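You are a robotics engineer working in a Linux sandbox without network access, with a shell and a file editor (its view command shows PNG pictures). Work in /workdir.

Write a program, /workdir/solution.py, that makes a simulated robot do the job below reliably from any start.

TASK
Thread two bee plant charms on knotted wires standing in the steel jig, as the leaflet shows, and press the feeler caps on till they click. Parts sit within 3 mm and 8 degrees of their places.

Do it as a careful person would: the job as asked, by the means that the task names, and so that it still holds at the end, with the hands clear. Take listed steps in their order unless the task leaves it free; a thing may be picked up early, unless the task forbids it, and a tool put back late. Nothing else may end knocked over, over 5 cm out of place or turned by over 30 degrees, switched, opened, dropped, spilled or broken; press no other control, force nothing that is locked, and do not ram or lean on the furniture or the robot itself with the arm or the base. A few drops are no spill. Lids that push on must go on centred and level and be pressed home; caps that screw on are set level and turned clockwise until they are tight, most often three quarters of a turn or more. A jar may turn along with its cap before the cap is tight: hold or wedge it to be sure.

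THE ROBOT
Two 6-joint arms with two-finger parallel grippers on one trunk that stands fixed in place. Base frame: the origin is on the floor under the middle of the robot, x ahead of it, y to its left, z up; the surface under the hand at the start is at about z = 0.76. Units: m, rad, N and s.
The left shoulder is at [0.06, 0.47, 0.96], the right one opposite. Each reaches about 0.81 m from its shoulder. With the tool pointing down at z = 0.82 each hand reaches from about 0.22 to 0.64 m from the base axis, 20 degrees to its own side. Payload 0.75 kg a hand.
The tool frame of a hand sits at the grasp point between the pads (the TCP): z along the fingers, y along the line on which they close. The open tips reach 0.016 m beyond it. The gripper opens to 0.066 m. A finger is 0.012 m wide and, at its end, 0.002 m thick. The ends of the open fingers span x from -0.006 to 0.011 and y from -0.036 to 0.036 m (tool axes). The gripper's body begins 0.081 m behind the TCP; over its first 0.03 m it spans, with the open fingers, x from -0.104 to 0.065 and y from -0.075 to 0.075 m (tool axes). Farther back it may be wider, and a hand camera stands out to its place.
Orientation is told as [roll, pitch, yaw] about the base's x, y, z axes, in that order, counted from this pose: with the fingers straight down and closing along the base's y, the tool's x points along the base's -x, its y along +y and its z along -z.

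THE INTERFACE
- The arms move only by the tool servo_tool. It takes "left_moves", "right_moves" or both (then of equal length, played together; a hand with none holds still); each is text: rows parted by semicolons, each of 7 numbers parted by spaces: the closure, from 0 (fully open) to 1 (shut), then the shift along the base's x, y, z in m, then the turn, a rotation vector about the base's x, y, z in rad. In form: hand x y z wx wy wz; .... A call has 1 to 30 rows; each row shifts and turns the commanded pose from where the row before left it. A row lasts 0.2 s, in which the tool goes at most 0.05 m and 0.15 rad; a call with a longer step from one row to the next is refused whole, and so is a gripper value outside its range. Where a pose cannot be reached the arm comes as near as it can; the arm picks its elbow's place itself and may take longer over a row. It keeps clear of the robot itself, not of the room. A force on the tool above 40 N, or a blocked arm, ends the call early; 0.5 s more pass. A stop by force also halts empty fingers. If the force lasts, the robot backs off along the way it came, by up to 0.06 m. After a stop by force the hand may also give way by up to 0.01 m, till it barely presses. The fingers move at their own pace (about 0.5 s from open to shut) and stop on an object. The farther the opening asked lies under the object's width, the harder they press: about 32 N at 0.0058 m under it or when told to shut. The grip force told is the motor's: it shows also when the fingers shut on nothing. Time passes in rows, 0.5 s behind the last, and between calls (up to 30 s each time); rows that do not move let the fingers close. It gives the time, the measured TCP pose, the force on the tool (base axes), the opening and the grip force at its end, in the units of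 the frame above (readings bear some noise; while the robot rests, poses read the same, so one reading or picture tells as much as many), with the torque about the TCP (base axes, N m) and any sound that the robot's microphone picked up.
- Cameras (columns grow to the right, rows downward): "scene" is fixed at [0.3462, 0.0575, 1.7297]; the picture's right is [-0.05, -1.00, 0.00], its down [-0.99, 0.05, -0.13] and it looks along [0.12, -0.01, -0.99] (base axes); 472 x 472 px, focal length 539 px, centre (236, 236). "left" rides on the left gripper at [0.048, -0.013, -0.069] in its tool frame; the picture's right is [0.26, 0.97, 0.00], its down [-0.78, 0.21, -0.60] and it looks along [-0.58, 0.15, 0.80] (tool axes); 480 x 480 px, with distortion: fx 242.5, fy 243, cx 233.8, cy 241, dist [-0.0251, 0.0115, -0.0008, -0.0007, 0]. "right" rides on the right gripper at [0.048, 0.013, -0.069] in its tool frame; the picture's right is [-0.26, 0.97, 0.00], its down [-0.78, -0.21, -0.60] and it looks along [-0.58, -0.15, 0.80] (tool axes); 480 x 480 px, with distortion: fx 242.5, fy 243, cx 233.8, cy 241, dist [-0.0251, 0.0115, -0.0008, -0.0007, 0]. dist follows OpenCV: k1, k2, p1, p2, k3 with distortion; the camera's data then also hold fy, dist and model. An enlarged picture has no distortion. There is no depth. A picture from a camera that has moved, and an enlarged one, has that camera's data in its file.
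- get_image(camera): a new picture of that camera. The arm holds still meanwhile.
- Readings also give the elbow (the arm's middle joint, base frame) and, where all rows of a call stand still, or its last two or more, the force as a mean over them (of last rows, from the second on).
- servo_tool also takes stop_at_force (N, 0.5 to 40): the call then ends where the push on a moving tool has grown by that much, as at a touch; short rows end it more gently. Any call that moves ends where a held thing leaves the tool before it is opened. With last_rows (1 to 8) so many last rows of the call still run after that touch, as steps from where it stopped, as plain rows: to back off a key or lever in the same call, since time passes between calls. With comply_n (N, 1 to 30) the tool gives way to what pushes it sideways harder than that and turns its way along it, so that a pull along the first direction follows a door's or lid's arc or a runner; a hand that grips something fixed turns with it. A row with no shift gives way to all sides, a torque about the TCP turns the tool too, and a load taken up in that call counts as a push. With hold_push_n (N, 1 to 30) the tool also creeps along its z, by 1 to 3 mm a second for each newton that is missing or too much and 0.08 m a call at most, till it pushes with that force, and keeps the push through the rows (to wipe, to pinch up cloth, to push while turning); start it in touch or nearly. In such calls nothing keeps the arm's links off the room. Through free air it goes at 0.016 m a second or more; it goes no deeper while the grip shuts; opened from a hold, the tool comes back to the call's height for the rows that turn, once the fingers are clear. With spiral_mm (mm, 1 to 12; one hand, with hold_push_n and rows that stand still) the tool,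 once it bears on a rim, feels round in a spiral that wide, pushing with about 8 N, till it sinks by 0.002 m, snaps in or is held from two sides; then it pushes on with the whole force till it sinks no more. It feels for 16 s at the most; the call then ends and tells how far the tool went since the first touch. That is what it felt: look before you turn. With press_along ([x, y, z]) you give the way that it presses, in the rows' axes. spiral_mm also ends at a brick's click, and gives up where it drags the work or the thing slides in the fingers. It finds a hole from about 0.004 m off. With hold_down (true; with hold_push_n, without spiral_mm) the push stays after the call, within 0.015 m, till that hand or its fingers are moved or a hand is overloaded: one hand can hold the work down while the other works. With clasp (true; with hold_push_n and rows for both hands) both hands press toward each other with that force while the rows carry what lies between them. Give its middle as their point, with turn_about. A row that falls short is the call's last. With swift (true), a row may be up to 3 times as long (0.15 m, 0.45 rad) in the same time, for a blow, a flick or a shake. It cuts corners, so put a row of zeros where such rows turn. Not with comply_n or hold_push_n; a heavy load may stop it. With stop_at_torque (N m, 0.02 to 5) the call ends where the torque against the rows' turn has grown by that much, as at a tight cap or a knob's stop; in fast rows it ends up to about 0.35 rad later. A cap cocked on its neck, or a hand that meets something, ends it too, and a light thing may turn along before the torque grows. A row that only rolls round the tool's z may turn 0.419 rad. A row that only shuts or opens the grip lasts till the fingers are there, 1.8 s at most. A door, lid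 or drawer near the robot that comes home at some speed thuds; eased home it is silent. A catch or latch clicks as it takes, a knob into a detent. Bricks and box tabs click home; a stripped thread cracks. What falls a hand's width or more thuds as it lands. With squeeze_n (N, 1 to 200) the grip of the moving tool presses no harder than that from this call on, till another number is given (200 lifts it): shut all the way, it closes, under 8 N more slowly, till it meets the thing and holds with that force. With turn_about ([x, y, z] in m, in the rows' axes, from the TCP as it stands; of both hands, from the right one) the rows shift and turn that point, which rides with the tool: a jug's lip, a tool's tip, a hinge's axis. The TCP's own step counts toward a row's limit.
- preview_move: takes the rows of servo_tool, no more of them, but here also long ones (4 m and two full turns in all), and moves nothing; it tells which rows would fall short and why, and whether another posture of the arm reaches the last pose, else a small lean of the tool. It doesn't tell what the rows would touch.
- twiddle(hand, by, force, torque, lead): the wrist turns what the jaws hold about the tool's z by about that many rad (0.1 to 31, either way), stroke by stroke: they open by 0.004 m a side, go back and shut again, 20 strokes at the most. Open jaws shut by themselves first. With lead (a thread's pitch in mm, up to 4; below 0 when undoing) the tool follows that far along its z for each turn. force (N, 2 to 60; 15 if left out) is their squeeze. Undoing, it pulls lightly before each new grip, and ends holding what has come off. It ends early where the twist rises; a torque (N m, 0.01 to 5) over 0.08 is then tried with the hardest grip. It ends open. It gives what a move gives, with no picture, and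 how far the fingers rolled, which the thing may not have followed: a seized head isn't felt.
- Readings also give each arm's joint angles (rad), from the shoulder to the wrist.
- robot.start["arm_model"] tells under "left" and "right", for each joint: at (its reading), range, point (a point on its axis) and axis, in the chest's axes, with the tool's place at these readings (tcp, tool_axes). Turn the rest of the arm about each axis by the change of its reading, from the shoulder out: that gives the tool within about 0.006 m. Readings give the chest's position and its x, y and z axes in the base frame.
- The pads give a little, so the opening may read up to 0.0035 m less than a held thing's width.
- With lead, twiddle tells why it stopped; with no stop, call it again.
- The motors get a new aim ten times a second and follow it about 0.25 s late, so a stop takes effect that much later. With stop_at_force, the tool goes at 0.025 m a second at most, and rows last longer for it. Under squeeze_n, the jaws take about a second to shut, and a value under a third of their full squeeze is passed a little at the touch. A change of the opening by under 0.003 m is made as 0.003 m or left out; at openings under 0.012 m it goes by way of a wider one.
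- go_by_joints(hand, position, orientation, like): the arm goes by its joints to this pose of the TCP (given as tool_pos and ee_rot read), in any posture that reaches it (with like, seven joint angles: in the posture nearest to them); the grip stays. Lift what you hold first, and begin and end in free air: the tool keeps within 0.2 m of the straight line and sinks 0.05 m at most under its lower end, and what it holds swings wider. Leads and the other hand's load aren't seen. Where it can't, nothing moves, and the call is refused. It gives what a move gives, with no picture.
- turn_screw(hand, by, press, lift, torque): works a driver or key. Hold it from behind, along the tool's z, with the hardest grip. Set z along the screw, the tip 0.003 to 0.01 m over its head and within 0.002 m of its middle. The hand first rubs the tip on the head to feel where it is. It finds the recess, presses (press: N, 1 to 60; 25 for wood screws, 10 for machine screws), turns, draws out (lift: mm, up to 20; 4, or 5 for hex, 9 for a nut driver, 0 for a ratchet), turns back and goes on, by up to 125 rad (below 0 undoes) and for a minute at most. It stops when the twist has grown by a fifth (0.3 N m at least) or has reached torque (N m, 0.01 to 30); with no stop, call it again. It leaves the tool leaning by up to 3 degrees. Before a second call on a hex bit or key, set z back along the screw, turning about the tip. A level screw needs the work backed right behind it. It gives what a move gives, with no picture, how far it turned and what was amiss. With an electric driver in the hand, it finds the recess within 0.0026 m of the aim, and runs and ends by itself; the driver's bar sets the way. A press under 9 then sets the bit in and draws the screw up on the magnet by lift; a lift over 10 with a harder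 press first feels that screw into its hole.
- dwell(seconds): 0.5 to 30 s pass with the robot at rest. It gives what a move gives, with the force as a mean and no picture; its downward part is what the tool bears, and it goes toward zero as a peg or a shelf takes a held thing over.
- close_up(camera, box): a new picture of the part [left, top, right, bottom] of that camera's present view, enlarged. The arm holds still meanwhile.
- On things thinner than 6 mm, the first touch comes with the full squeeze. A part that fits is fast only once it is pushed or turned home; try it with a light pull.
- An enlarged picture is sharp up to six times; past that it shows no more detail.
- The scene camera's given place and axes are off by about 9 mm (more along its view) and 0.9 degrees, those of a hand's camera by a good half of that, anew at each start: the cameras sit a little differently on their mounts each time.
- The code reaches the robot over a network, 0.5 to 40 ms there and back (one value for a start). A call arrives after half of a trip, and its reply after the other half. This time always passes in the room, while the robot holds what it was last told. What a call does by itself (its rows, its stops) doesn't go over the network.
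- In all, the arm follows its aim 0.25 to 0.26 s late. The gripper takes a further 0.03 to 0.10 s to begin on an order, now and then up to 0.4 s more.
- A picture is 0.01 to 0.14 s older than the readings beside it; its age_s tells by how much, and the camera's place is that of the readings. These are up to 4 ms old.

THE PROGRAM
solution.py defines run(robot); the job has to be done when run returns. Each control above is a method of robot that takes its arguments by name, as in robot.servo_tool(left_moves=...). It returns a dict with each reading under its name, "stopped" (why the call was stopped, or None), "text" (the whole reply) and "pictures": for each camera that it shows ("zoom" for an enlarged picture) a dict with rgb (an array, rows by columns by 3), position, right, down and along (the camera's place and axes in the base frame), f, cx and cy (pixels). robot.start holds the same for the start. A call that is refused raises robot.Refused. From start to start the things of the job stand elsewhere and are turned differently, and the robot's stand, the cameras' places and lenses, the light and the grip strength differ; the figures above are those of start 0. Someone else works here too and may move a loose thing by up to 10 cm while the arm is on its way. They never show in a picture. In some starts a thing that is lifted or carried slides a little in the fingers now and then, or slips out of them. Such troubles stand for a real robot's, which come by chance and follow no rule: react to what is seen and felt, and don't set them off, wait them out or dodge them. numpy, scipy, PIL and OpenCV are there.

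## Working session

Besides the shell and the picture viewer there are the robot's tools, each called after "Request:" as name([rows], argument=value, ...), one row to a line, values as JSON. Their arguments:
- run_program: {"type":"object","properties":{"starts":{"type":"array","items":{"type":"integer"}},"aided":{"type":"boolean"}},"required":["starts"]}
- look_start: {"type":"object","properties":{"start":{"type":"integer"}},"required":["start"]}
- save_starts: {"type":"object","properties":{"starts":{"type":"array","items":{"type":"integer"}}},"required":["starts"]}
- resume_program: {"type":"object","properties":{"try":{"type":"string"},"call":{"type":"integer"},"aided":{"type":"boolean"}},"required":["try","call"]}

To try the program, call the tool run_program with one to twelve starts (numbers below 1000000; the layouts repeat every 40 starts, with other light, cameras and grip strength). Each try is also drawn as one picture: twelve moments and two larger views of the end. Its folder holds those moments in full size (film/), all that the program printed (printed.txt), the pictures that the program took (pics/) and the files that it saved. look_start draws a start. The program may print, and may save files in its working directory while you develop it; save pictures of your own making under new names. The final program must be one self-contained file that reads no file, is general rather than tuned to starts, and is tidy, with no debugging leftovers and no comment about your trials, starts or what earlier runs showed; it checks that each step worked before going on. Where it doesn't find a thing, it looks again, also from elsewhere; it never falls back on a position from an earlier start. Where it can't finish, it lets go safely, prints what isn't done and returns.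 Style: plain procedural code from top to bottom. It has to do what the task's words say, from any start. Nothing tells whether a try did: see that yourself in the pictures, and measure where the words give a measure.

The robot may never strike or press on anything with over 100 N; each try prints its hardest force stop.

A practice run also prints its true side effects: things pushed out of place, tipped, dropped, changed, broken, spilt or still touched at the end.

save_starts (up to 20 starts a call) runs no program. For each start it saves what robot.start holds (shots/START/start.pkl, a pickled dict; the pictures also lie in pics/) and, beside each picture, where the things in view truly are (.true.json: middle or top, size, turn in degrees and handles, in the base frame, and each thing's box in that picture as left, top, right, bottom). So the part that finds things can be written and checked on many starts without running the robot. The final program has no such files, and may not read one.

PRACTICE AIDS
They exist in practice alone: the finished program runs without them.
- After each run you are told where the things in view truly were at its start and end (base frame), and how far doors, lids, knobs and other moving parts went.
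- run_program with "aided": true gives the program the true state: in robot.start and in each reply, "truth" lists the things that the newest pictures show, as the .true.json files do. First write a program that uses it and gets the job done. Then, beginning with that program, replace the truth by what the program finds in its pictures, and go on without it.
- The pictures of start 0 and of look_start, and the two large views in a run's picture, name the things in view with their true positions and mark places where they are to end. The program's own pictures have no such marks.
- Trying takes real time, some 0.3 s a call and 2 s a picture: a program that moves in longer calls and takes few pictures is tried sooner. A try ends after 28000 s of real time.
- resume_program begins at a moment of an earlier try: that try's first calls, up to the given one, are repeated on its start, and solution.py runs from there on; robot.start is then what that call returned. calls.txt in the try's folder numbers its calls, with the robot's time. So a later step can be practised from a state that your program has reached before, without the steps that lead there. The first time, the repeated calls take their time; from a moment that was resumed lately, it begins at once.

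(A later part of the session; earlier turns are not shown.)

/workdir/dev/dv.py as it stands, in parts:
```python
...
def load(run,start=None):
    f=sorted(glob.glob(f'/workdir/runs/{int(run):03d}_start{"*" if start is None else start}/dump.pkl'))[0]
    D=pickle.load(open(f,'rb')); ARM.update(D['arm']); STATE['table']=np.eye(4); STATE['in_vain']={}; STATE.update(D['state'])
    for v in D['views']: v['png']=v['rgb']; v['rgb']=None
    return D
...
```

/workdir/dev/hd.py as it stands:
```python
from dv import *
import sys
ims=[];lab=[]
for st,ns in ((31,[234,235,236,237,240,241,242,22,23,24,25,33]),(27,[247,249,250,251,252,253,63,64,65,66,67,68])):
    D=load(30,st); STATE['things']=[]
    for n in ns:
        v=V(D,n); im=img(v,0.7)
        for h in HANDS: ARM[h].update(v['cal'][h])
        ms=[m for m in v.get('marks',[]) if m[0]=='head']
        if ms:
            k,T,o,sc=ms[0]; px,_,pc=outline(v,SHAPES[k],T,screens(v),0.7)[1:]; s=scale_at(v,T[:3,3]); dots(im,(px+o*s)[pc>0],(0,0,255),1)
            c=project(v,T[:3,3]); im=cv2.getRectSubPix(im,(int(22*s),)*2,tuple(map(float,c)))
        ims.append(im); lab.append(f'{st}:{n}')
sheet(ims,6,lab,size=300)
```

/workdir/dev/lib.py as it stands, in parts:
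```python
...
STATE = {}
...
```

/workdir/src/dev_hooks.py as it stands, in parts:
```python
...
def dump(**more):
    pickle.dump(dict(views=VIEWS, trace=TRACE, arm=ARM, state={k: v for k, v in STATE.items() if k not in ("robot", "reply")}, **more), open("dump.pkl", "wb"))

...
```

```bash
cd /workdir; grep -n "head" runs/030_start27/log.txt | cut -c1-220 | head -80
```

```text
13: 144.1 v22 inspect head [-119.74  191.32    7.04] yaw -109.1 tilt 1.0 0.81 [0.86 0.74] 117 [51.  0. 21. 18. 27.]
17: 182.9 v26 inspect head [-111.95  -15.07    4.6 ] yaw 67.4 tilt 147.9 0.4 [0.41 0.38] 20 [9. 6. 0. 5. 0.]
18: 199.2 v28 inspect head [-112.73  -22.65    3.91] yaw 81.4 tilt 86.7 0.32 [0.35 0.28] 4 [-3.  9. -2. -4.  4.]
23: 247.1 v34 inspect head [81.94 97.73 16.81] yaw 105.3 tilt 15.3 0.85 [0.83 0.84] 90 [53.  0. 21.  4. 13.]
74: 583.5 v62 inspect head [-115.63  193.23    6.44] yaw -103.2 tilt 1.1 0.8 [0.81 0.78] 115 [50.  0. 22. 15. 28.]
75: 605.6 v64 inspect head [81.94 98.07 16.73] yaw -14.6 tilt 99.0 0.6 [0.5  0.72] 70 [44.  6.  2.  3. 15.]
76: 629.2 v66 inspect head [81.95 97.61 16.23] yaw -16.0 tilt 15.4 0.7 [0.67 0.72] 71 [34.  0. 19.  5. 13.]
80: 663.8 v69 HEMMED head [81.9  97.43 16.48] yaw 106.4 tilt 14.8 inf
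81: 663.8 v69 slides head [(11.7, array([15., 13.])), (11.9, array([ 16., -12.])), (12.0, array([23., 19.])), (12.3, array([ 24., -18.])), (13.0, array([32., 27.]))] 8.3
82: 663.8 v69 push head left [81.9  97.43 16.48] yaw 106.4 tilt 14.8 -> [86.47 90.61 16.48] yaw 106.4 tilt 14.8 from [ 78.92 111.33  16.85] way [  3.96 -11.33   0.  ] tool z [ 0.24 -0.6  -0.76] y [-0.7   0.44 -0.56] -0.6
83: 693.0 v70   refit head [81.92 97.36 16.66] yaw 106.5 tilt 15.2 [-0.3   0.43  0.1   0.02 -0.07  0.17] [0.78] 43
91: 699.9 v71   refit head [81.67 97.18 16.72] yaw 108.1 tilt 13.2 [-1.96 -2.3   1.55 -0.3  -0.15  0.18] [0.83] 45
114: 735.7 v73 inspect head [92.42 97.64 14.19] yaw 11.1 tilt 95.5 0.55 [0.8  0.25] 53 [16.  0.  9. 19. 10.]
125: 760.6 v75 inspect head [96.19 97.7   6.76] yaw -0.1 tilt 80.7 0.86 [0.85 0.83] 91 [34.  6.  9.  8. 33.]
126: 760.6 v75 HEMMED head [96.19 97.7   6.76] yaw -0.1 tilt 80.7 inf
127: 760.6 v75 slides head [(11.1, array([15., 13.])), (11.2, array([ 16., -12.])), (11.7, array([23., 19.])), (11.9, array([ 24., -18.])), (13.1, array([32., 27.]))] 3.8
215: 990.2 v100 HEMMED head [96.19 97.7   6.76] yaw -0.1 tilt 80.7 4.419745271388987
216: 990.2 v100 slides head [(11.1, array([15., 13.])), (11.7, array([23., 19.])), (11.9, array([ 16., -12.])), (13.0, array([32., 27.])), (inf, array([ 24., -18.]))] 3.8
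217: 990.2 v100 grasp head left [96.19 97.7   6.76] yaw -0.1 tilt 80.7 width 12 open 18 cost 4.4 tool z [ 0.51 -0.11 -0.85] x [-0.86 -0.14 -0.5 ]
218:1013.3 v101   refit head [95.64 97.43  6.42] yaw 0.7 tilt 81.5 [ 0.76  0.17  0.48 -0.55 -0.27 -0.34] [0.77] 46
225:1019.4 v102   refit head [95.74 97.44  6.31] yaw 0.7 tilt 81.5 [0. 0. 0. 0. 0. 0.] [0.] 0
242:1064.2 v105   refit head [-53.93  51.28 206.01] yaw -162.9 tilt 101.2 [ 2.44 -0.51 -0.47 -0.2   0.46  0.7 ] [0.81 0.71 0.86] 120
261:1120.7 v107 inspect head [-69.52 262.39   7.39] yaw 64.2 tilt 80.6 0.83 [0.85 0.77] 113 [50.  0. 20. 16. 28.]
1084:2603.5 v246 ===== head 0 408 wall 2928
1086:2603.5 v246 grasp head left [-69.52 262.39   7.39] yaw 64.2 tilt 80.6 width 13 open 22 cost 0.6 tool z [-0.36  0.05 -0.93] x [-0.85  0.39  0.35]
1087:2629.7 v247   refit head [-69.95 262.49   7.03] yaw 64.4 tilt 80.8 [-0.16  0.23  0.14 -0.43  0.1  -0.35] [0.85] 59
1093:2634.8 v248   refit head [-69.84 262.6    7.35] yaw 63.3 tilt 80.1 [-0.39 -0.58 -0.77  0.15  0.1   0.03] [0.85] 55
1106:2659.8 v251   refit head [-51.62  50.39 206.1 ] yaw 178.6 tilt 112.1 [ 0.58 -1.79  1.7   0.16 -0.34 -0.9 ] [0.8  0.42 0.88] 91
1107:2659.8 v251   refit head [-51.67  50.41 206.1 ] yaw 178.5 tilt 111.9 [25.39 -5.12  0.46  0.14 -0.07 -1.21] [0.78 0.42 0.89] 90
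1108:2659.8 v251   refit head [-52.15  50.6  206.5 ] yaw -151.9 tilt 107.6 [-24.19 -45.89  12.67  -0.43  -0.5   -0.33] [0.65 0.5  0.72] 97
1109:2659.8 v251   refit head [-51.44  50.19 206.55] yaw 177.8 tilt 122.1 [ 38.6  -13.95  -1.97   0.36  -0.17  -1.15] [0.67 0.57 0.82] 88
1110:2659.8 v251   refit head [-51.67  50.33 206.69] yaw 167.3 tilt 43.3 [ 32.24 -36.19  25.84  -0.01  -1.17  -0.14] [0.68 0.47 0.58] 84
1111:2659.8 v251   refit head [-51.52  50.27 206.24] yaw -173.9 tilt 159.2 [-13.1   -0.55  -1.25   0.25  -0.16  -1.85] [0.76 0.58 0.53] 57
1112:2659.8 v251   refit head [-52.02  50.1  206.38] yaw 167.1 tilt 33.1 [ 19.31 -32.06  21.27  -0.43  -1.76  -0.63] [0.63 0.52 0.54] 76
1113:2659.8 v251   refit head [-51.96  50.18 206.33] yaw -130.7 tilt 130.8 [  1.5  -36.14  40.24  -0.25  -0.47  -2.1 ] [0.72 0.46 0.66] 76
1114:2659.8 v251   refit head [-52.02  50.1  206.31] yaw 166.9 tilt 32.9 [ -4.74 -32.08  15.85  -0.49  -2.    -1.  ] [0.62 0.5  0.55] 75
1117:2659.8 v251 thread head left 0 0 tool z [ 0.77 -0.25 -0.58] x [-0.52  0.27 -0.81]
1119:2694.5 v253   refit head [ 13.72  38.61 155.22] yaw -1.0 tilt 11.4 [-10.91  -4.71  -1.97  -1.51   0.08   0.09] [0.72 0.68] 64
1130:2701.5 v255   refit head [  8.39  34.43 148.75] yaw -0.8 tilt 3.1 [ 2.83  0.81 -0.87  0.02  0.02  0.11] [0.75 0.76] 70
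1144:2710.7 v257   refit head [  7.99  35.58 136.67] yaw -1.2 tilt 5.1 [ 4.92  1.71 -1.37 -0.04  0.04  0.12] [0.75 0.7 ] 67
1165:2745.8 v259 inspect head [ 12.73  33.04 121.73] yaw 56.5 tilt 1.5 0.86 [0.82 0.9 ] 119 [42.  0. 15. 21. 41.]
1166:2745.8 v259 reseat head is turned by 56 degrees 3.020408163265508
1167:2745.8 v259 grasp head right [ 12.73  33.04 121.73] yaw 56.5 tilt 1.5 width 13 open 22 cost 0.0 tool z [-0.12  0.51 -0.85] x [ 0.22 -0.82 -0.52]
1168:2757.2 v260   refit head [ 12.02  32.97 122.25] yaw 57.0 tilt 0.8 [-0.77  0.4   0.45 -0.71 -0.06  0.53] [0.84] 66
1180:2768.0 v261   refit head [ 12.25  33.07 121.89] yaw 57.4 tilt 1.5 [ 0.67  0.24  0.42  0.25 -0.16 -0.05] [0.76] 52
1191:2776.2 v262   refit head [ 12.74  33.15 121.8 ] yaw 19.5 tilt 2.3 [-1.82  1.8  -3.45  0.5  -0.03 -0.01] [0.66] 33
1192:2776.2 v262   refit head [ 12.84  33.5  121.57] yaw 34.4 tilt 1.1 [-0.38 -0.08 -0.06  0.6   0.33 -0.24] [0.6] 27
1193:2776.2 v262   refit head [ 12.88  32.42 122.23] yaw 57.7 tilt 3.3 [-0.01  2.4  11.68  0.65 -0.75  0.41] [0.84] 53
1194:2776.2 v262   refit head [ 12.86  33.13 121.9 ] yaw 57.8 tilt 2.5 [ 1.    0.31  0.43  0.62 -0.05  0.09] [0.85] 56
1195:2776.2 v262   refit head [ 12.58  33.21 121.88] yaw 60.4 tilt 6.1 [ 1.09  5.07 -8.37  0.34  0.03  0.07] [0.83] 53
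1196:2776.2 v262   refit head [ 11.69  33.31 122.04] yaw 70.6 tilt 9.4 [ 1.69  8.42 -9.52 -0.55  0.14  0.23] [0.61] 30
1197:2776.2 v262   refit head [ 12.81  33.14 121.89] yaw 93.9 tilt 2.0 [ 0.42  0.31  2.1   0.57 -0.03  0.07] [0.52] 26
1211:2800.8 v264 inspect head [ 12.82  33.97 121.48] yaw 17.2 tilt 1.3 0.84 [0.87 0.8 ] 127 [48.  0. 13. 37. 30.]
1266:2911.3 v273 inspect head [ 12.99  33.8  122.02] yaw 16.6 tilt 162.6 0.85 [0.91 0.78] 127 [49.  3.  9. 37. 28.]
1310:2985.0 v280 inspect head [ 12.04  33.59 121.68] yaw 10.4 tilt 1.9 0.87 [0.93 0.8 ] 127 [47.  0. 15. 29. 36.]
1311:2985.0 v280 reseat head is turned by 10 degrees 0.5408163265308144
1312:2985.0 v280 grasp head left [ 12.04  33.59 121.68] yaw 10.4 tilt 1.9 width 13 open 22 cost 0.0 tool z [ 0.22 -0.74 -0.63] x [ 0.18 -0.61  0.77]
1313:2996.5 v281   refit head [ 11.39  32.36 122.41] yaw 8.7 tilt 5.2 [ 0.59  4.05 -1.74 -0.65 -1.23  0.73] [0.75] 49
1326:3008.6 v282   refit head [ 11.52  32.21 121.8 ] yaw 8.7 tilt 5.1 [ 0.26 -0.17 -0.01  0.14 -0.05 -0.23] [0.61] 32
1335:3014.9 v283   refit head [ 11.47  32.4  122.07] yaw -27.1 tilt 2.0 [-1.53 -2.82 -1.35 -0.06  0.12  0.07] [0.64] 34
1336:3014.9 v283   refit head [ 11.43  32.38 122.06] yaw -14.0 tilt 2.2 [-1.47 -2.57  0.31 -0.11  0.09  0.06] [0.63] 30
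1337:3014.9 v283   refit head [ 11.45  32.34 122.07] yaw -2.0 tilt 3.1 [-0.55 -2.16  0.81 -0.08  0.05  0.07] [0.73] 39
1338:3014.9 v283   refit head [ 11.51  32.3  122.05] yaw 8.5 tilt 4.7 [ 0.5  -0.96 -0.24 -0.03  0.02  0.05] [0.74] 41
1339:3014.9 v283   refit head [ 11.53  32.36 122.05] yaw 19.2 tilt 2.1 [-1.35 -2.84 -0.82 -0.    0.08  0.05] [0.71] 38
1340:3014.9 v283   refit head [ 11.47  32.36 122.07] yaw 31.1 tilt 2.5 [-1.22 -2.4  -0.46 -0.07  0.08  0.06] [0.66] 31
1341:3014.9 v283   refit head [ 11.49  32.31 122.01] yaw 44.8 tilt 4.8 [ 1.77 -2.64  1.82 -0.04  0.02  0.01] [0.65] 27
1354:3043.5 v285 inspect head [ 11.62  33.13 121.6 ] yaw 2.0 tilt 1.9 0.84 [0.87 0.79] 120 [46.  0. 13. 27. 34.]
1356:3053.5 v287 ===== head 1 459 wall 3461
1358:3053.5 v287 grasp head left [-115.63  193.23    6.44] yaw -103.2 tilt 1.1 width 13 open 22 cost 1.0 tool z [-0.69 -0.2  -0.69] x [ 0.66  0.21 -0.72]
1359:3073.9 v288   refit head [-115.53  193.51    6.88] yaw -103.5 tilt 1.5 [-0.6   0.29 -0.31  0.1   0.28  0.44] [0.79] 58
1366:3079.9 v289   refit head [-115.47  193.23    6.96] yaw -103.7 tilt 1.6 [-0.35 -0.03 -0.15  0.37 -0.14  0.32] [0.73] 49
1384:3114.7 v292   refit head [-54.03  50.75 206.97] yaw 176.6 tilt 106.2 [-0.25  1.24  0.03  0.25  0.17  0.66] [0.82 0.75 0.9 ] 122
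1387:3114.7 v292 thread head left 1 0 tool z [ 0.35 -0.62 -0.7 ] x [-0.34  0.61 -0.72]
1389:3139.7 v294   refit head [ 14.3  -38.61 159.58] yaw -0.1 tilt 5.0 [-4.83  1.59  0.13 -0.32  0.24  0.19] [0.87 0.91] 67
1396:3143.1 v296   refit head [ 12.76 -36.67 148.59] yaw 0.8 tilt 9.4 [-8.5   4.19  1.06 -0.34  0.32  0.17] [0.89 0.9 ] 70
1416:3157.8 v298   refit head [ 12.02 -35.89 136.08] yaw 0.3 tilt 20.7 [-17.98   9.29   1.73  -0.46   0.38   0.19] [0.8  0.85] 63
1438:3195.2 v300 inspect head [ 11.39 -33.33 122.11] yaw 1.3 tilt 0.9 0.85 [0.87 0.82] 125 [46.  0. 13. 32. 34.]
1440:3232.6 v304 inspect head [ 11.58  33.49 121.8 ] yaw 1.9 tilt 1.9 0.84 [0.87 0.77] 124 [50.  0. 14. 37. 23.]
1442:3268.8 v308 inspect head [ 11.66 -33.53 121.68] yaw 1.9 tilt 1.4 0.85 [0.87 0.82] 130 [48.  0. 13. 36. 32.]
1480:3348.0 v315   refit head [ 11.49  33.26 122.99] yaw 1.9 tilt 1.3 [-0.86  1.4  -0.04 -0.09 -0.23  1.19] [0.82 0.74] 97
```

```bash
cd /workdir/dev; python hd.py; grep -n "head" ../runs/030_start31/log.txt | cut -c1-200 | sed -n 1,60p
```

```text
13: 153.8 v22 inspect head [ 94.78 118.78   7.29] yaw -4.2 tilt 94.3 0.72 [0.69 0.74] 85 [49.  5.  9.  8. 14.]
20: 230.6 v29 inspect head [-118.65  140.4     3.52] yaw -24.1 tilt 22.8 0.37 [0.29 0.48] 15 [-6.  0.  3.  3. 15.]
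23: 263.2 v33 inspect head [  93.92 -235.06    6.33] yaw 92.7 tilt 0.6 0.73 [0.76 0.69] 100 [54.  0. 18. 18.  9.]
30: 295.6 v38 HEMMED head [ 94.8  119.25   7.45] yaw -63.8 tilt 165.6 inf
31: 295.6 v38 slides head [(-0.2, array([-17., -11.])), (0.1, array([-15.,  13.])), (0.2, array([-23.,  20.])), (0.5, array([-25., -17.])), (12.0, array([17., 11.])), (12.4, array([ 15., -13.])), (13.
64: 445.2 v48 inspect head [104.97 137.06   6.41] yaw -4.7 tilt 105.4 0.59 [0.53 0.66] 57 [35.  4.  3. 13.  2.]
65: 468.7 v50 inspect head [103.93 134.68   7.38] yaw -77.8 tilt 100.1 0.84 [0.77 0.88] 108 [48.  0. 18. 29. 13.]
66: 486.8 v52 inspect head [ 126.77 -217.99    6.6 ] yaw 97.1 tilt 0.4 0.74 [0.78 0.69] 105 [55.  0. 19. 26.  5.]
835:1909.3 v201   board now [13.22  6.7  -0.  ] yaw -1.3 tilt 0.0 [('head', 15), ('cap', 18)]
977:2230.9 v231 ===== head 0 313 wall 2617
978:2257.2 v233 inspect head [ 91.85 116.62   7.38] yaw -91.0 tilt 98.1 0.84 [0.83 0.84] 98 [40. 17.  0. 30. 11.]
979:2276.8 v235 inspect head [  82.23 -239.76    6.41] yaw 92.5 tilt 0.9 0.72 [0.74 0.69] 97 [54.  0. 16. 18.  9.]
982:2283.1 v236 grasp head right [  82.24 -239.83    6.42] yaw 92.6 tilt 0.9 width 13 open 22 cost 0.6 tool z [-0.03  0.51 -0.86] x [ 0.04 -0.86 -0.51]
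983:2299.0 v237   refit head [  82.1  -239.86    6.71] yaw 91.7 tilt 1.8 [-1.72  1.39 -0.96 -0.14 -0.03  0.3 ] [0.66] 44
986:2301.1 v238   refit head [  82.18 -239.8     6.76] yaw 92.2 tilt 1.2 [ 1.43 -0.56  0.52  0.06 -0.11  0.22] [0.7] 48
1009:2318.9 v239   refit head [  82.23 -239.79    6.66] yaw 92.5 tilt 2.3 [ 1.68 -0.94  0.3   0.03 -0.15  0.04] [0.69] 47
1027:2352.5 v242   refit head [-81.07  49.94 202.32] yaw 134.9 tilt 111.2 [ 1.24 -0.38 -0.2   0.22 -0.29  0.19] [0.71 0.62 0.73] 121
1030:2352.5 v242 thread head right 1 0 tool z [ 0.47  0.02 -0.88] x [-0.88  0.04 -0.47]
1032:2378.4 v244   refit head [ 11.59 -30.47 158.99] yaw -0.6 tilt 2.4 [ 1.26  1.85 -0.76 -0.06  0.05 -0.09] [0.7  0.88] 70
1045:2388.6 v246   refit head [  9.28 -32.78 148.29] yaw 0.1 tilt 3.0 [ 1.8   2.23  0.09 -0.07  0.07 -0.11] [0.69 0.87] 69
1061:2400.7 v248   refit head [  8.63 -32.76 135.21] yaw 0.0 tilt 2.7 [ 1.32  2.24  0.   -0.06  0.05 -0.12] [0.7  0.75] 65
1079:2433.5 v250 inspect head [ 12.04 -32.51 121.25] yaw 56.8 tilt 0.5 0.77 [0.81 0.71] 91 [46.  0. 14.  4. 28.]
1081:2443.3 v251 reseat head is turned by 57 degrees 0.8673469387757123
1082:2443.3 v251 grasp head right [ 11.36 -32.27 121.69] yaw 57.5 tilt 0.8 width 13 open 22 cost 0.0 tool z [-0.16  0.58 -0.8 ] x [ 0.21 -0.77 -0.6 ]
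1083:2454.0 v252   refit head [ 11.46 -32.96 122.33] yaw 57.2 tilt 1.4 [-0.59 -0.13 -0.28  0.1  -0.7   0.64] [0.77] 58
1094:2463.9 v253   refit head [ 11.37 -32.33 121.66] yaw 58.7 tilt 0.1 [ 1.36  0.36  1.47 -0.04  0.03  0.04] [0.77] 55
1103:2470.4 v254   refit head [ 10.99 -32.19 121.7 ] yaw 13.0 tilt 9.3 [  2.9    8.88 -11.58  -0.38   0.14   0.04] [0.63] 26
1104:2470.4 v254   refit head [ 12.13 -32.18 121.11] yaw 47.9 tilt 5.3 [-1.68  5.04 12.03  0.76  0.15 -0.55] [0.62] 34
1105:2470.4 v254   refit head [ 11.43 -32.28 121.69] yaw 55.5 tilt 0.7 [-0.13 -0.68  8.25  0.06  0.04  0.03] [0.81] 52
1106:2470.4 v254   refit head [ 11.23 -32.38 121.75] yaw 58.1 tilt 0.4 [-0.01  0.47 -0.6  -0.14 -0.05  0.09] [0.84] 53
1107:2470.4 v254   refit head [ 11.03 -32.37 121.79] yaw 61.6 tilt 1.1 [-0.03  1.15 -8.46 -0.34 -0.04  0.13] [0.82] 51
1108:2470.4 v254   refit head [ 11.21 -32.4  121.77] yaw 81.3 tilt 0.4 [-0.    0.46 -0.31 -0.16 -0.07  0.11] [0.48] 20
1109:2470.4 v254   refit head [ 11.19 -32.37 121.75] yaw 91.9 tilt 1.1 [ 0.53  0.93 -1.17 -0.18 -0.04  0.09] [0.52] 25
1123:2496.1 v256 inspect head [ 11.34 -31.95 121.85] yaw 16.8 tilt 1.8 0.84 [0.86 0.8 ] 121 [45.  0. 15. 24. 37.]
1125:2509.6 v258 reseat head is turned by 16 degrees 0.5408163265308144
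1126:2509.6 v258 grasp head right [ 11.34 -31.95 121.85] yaw 16.8 tilt 1.8 width 13 open 22 cost 0.0 tool z [ 0.01  0.35 -0.94] x [-0.02 -0.94 -0.35]
1127:2522.7 v259   refit head [ 12.03 -32.63 122.08] yaw 18.4 tilt 0.5 [ 1.71 -0.63  1.65  0.69 -0.68  0.23] [0.79] 58
1139:2533.9 v260   refit head [ 11.85 -32.6  121.67] yaw 17.9 tilt 1.1 [-1.    0.45 -0.48 -0.22 -0.21 -0.01] [0.76] 52
1156:2545.7 v261   refit head [ 11.95 -32.76 121.62] yaw 17.9 tilt 2.0 [-0.24  1.49 -0.03  0.08 -0.28  0.07] [0.77] 53
1167:2554.3 v262   refit head [ 12.39 -32.52 121.77] yaw -16.8 tilt 1.8 [-0.03 -0.27 -0.35  0.41  0.08  0.31] [0.67] 26
1168:2554.3 v262   refit head [ 12.36 -32.5  121.78] yaw -5.3 tilt 2.5 [ 0.82  0.98 -0.28  0.37  0.1   0.33] [0.64] 25
1169:2554.3 v262   refit head [ 12.46 -32.8  122.15] yaw 18.3 tilt 9.4 [ 8.71  4.66 11.24  0.47 -0.2   0.7 ] [0.76] 42
1170:2554.3 v262   refit head [ 12.44 -32.52 121.76] yaw 19.5 tilt 1.8 [-0.06 -0.27  1.62  0.46  0.08  0.3 ] [0.79] 41
1171:2554.3 v262   refit head [ 12.22 -32.93 122.21] yaw 21.4 tilt 2.3 [ 0.26  0.51 -7.99  0.24 -0.33  0.75] [0.8] 43
1172:2554.3 v262   refit head [ 12.39 -32.5  121.76] yaw 40.1 tilt 1.8 [-0.08 -0.3  -0.77  0.4   0.1   0.3 ] [0.55] 23
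1173:2554.3 v262   refit head [ 12.36 -32.9  122.16] yaw 52.1 tilt 1.7 [ 0.37 -0.12 -0.18  0.37 -0.3   0.7 ] [0.49] 19
1185:2577.7 v264 inspect head [ 13.27 -32.31 121.46] yaw 0.2 tilt 1.3 0.85 [0.87 0.81] 122 [47.  0. 12. 29. 34.]
1187:2592.8 v266 ===== head 1 357 wall 3020
1189:2592.8 v266 slides head [(-1.3, array([-35., -23.])), (-1.1, array([-23.,  19.])), (-1.0, array([-25., -16.])), (-0.3, array([-17., -11.])), (0.3, array([-15.,  13.])), (12.3, array([17., 11.])),
1227:2727.8 v275 inspect head [107.87 147.94   6.83] yaw -84.6 tilt 99.9 0.77 [0.78 0.74] 88 [40. 10.  9. 22.  6.]
1230:2743.5 v276 grasp head left [107.75 147.96   7.23] yaw -83.8 tilt 99.8 width 13 open 19 cost 2.8 tool z [ 0.48 -0.18 -0.86] x [-0.87 -0.19 -0.45]
1231:2752.5 v277   refit head [107.27 148.08   7.51] yaw -84.7 tilt 99.0 [-0.17 -0.83 -0.57 -0.48  0.12  0.28] [0.8] 44
1234:2754.8 v278   refit head [107.66 148.17   7.11] yaw -84.5 tilt 99.5 [ 3.54  0.71  0.04  0.05  0.05 -0.01] [0.7] 36
1254:2771.9 v279   refit head [107.59 148.02   7.26] yaw -85.7 tilt 98.3 [-0.55 -1.29 -0.81 -0.04 -0.15  0.12] [0.71] 36
1281:2818.8 v282   refit head [-58.13  54.48 194.75] yaw -1.8 tilt 114.8 [-1.74 -4.15  1.7  -0.12 -0.3   0.3 ] [0.72 0.83 0.86] 112
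1303:2870.5 v284 inspect head [-109.95   56.38    7.39] yaw -27.4 tilt 71.8 0.73 [0.87 0.6 ] 79 [44.  0. 10.  4. 21.]
1307:2883.7 v286 grasp head right [-109.57   55.87    6.99] yaw -170.3 tilt 98.2 width 13 open 19 cost 1.2 tool z [-0.13  0.79 -0.6 ] x [ 0.03 -0.6  -0.8 ]
1308:2910.3 v287   refit head [-109.74   56.46    6.94] yaw -169.7 tilt 99.4 [ 1.13  0.15  0.13 -0.18  0.59 -0.04] [0.67] 36
1313:2914.5 v288   refit head [-109.83   56.2     7.11] yaw -169.0 tilt 99.9 [ 0.55  0.09  0.49 -0.09  0.2  -0.11] [0.73] 43
1328:2942.6 v291   refit head [-52.31  60.98 208.92] yaw -157.6 tilt 117.0 [-2.87  3.06  2.07 -0.36  0.5  -0.05] [0.54 0.82 0.76] 85
```

View /workdir/dev/m.png

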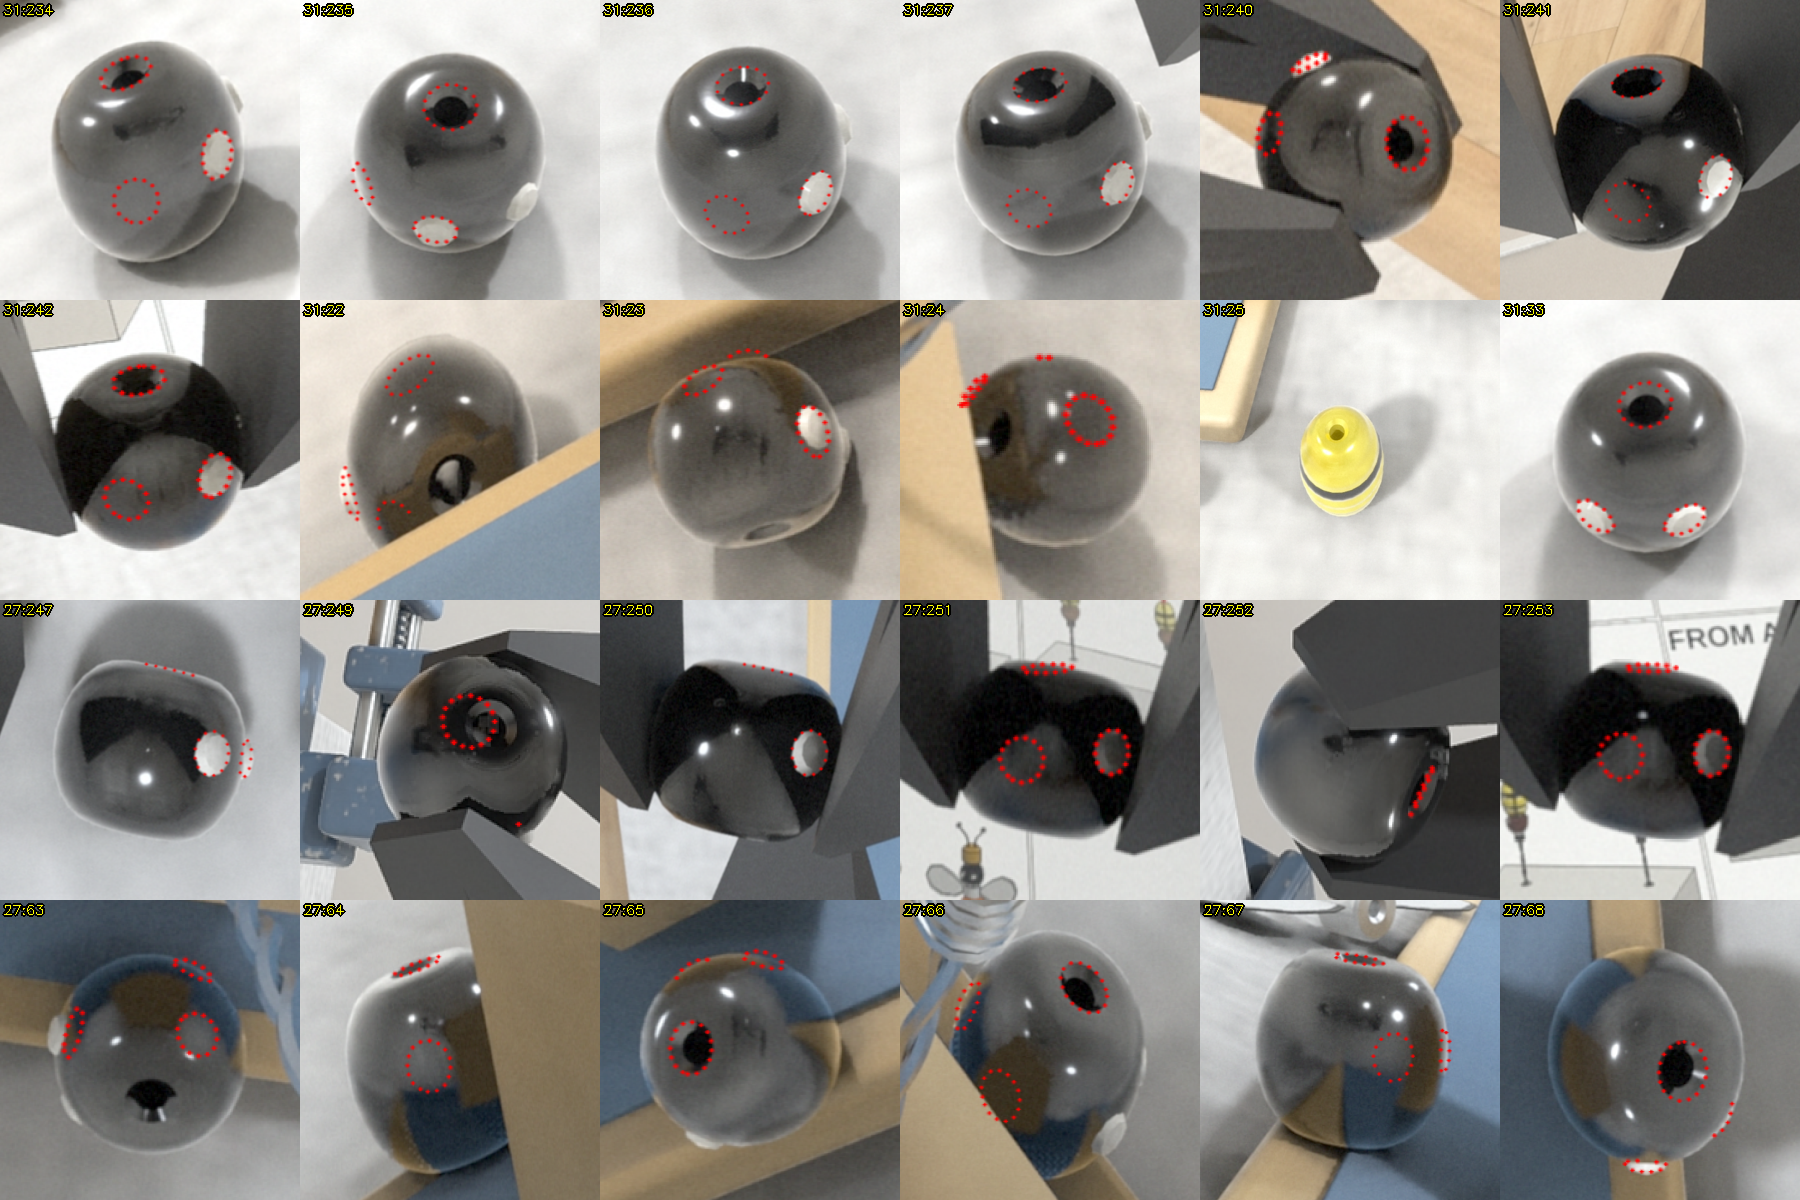

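```bash
cd /workdir/dev; cat > he1.py <<'E'
from dv import *
import sys, os
groups=[]
for f in sorted(glob.glob('/workdir/runs/0[23][0-9]_start*/dump.pkl')):
    run=int(f.split('/')[3][:3]); st=int(f.split('/')[3].split('start')[1])
    if run<29: continue
    D=load(run,st); g={}
    for v in D['views']:
        for k,T,o,sc in v.get('marks',[]):
            if k=='head': g.setdefault(T.tobytes(),dict(T=T,ns=[],sc=sc))['ns'].append(v['n'])
    byns={}
    for e in g.values(): byns.setdefault(tuple(sorted(set(e['ns']))),[]).append(e)
    for ns,es in byns.items():
        e=max(es,key=lambda e:e['sc'])
        if len(ns)>=2 and e['sc']>0.58 and (e['T'][2,3]<60 or e['T'][2,3]>180):
            groups.append(dict(run=run,st=st,ns=ns,T=e['T'],first=es[0]['T'],views=[{k:v for k,v in D['views'][n].items() if k not in('marks',)} for n in ns],jig=STATE['jig'],table=STATE['table']))
print(len(groups)); pickle.dump(groups,open('heads.pkl','wb'))
E
python he1.py; ls -la heads.pkl
```

```text
287
-rw-r--r-- 1 agent agent 147045066 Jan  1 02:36 heads.pkl
```

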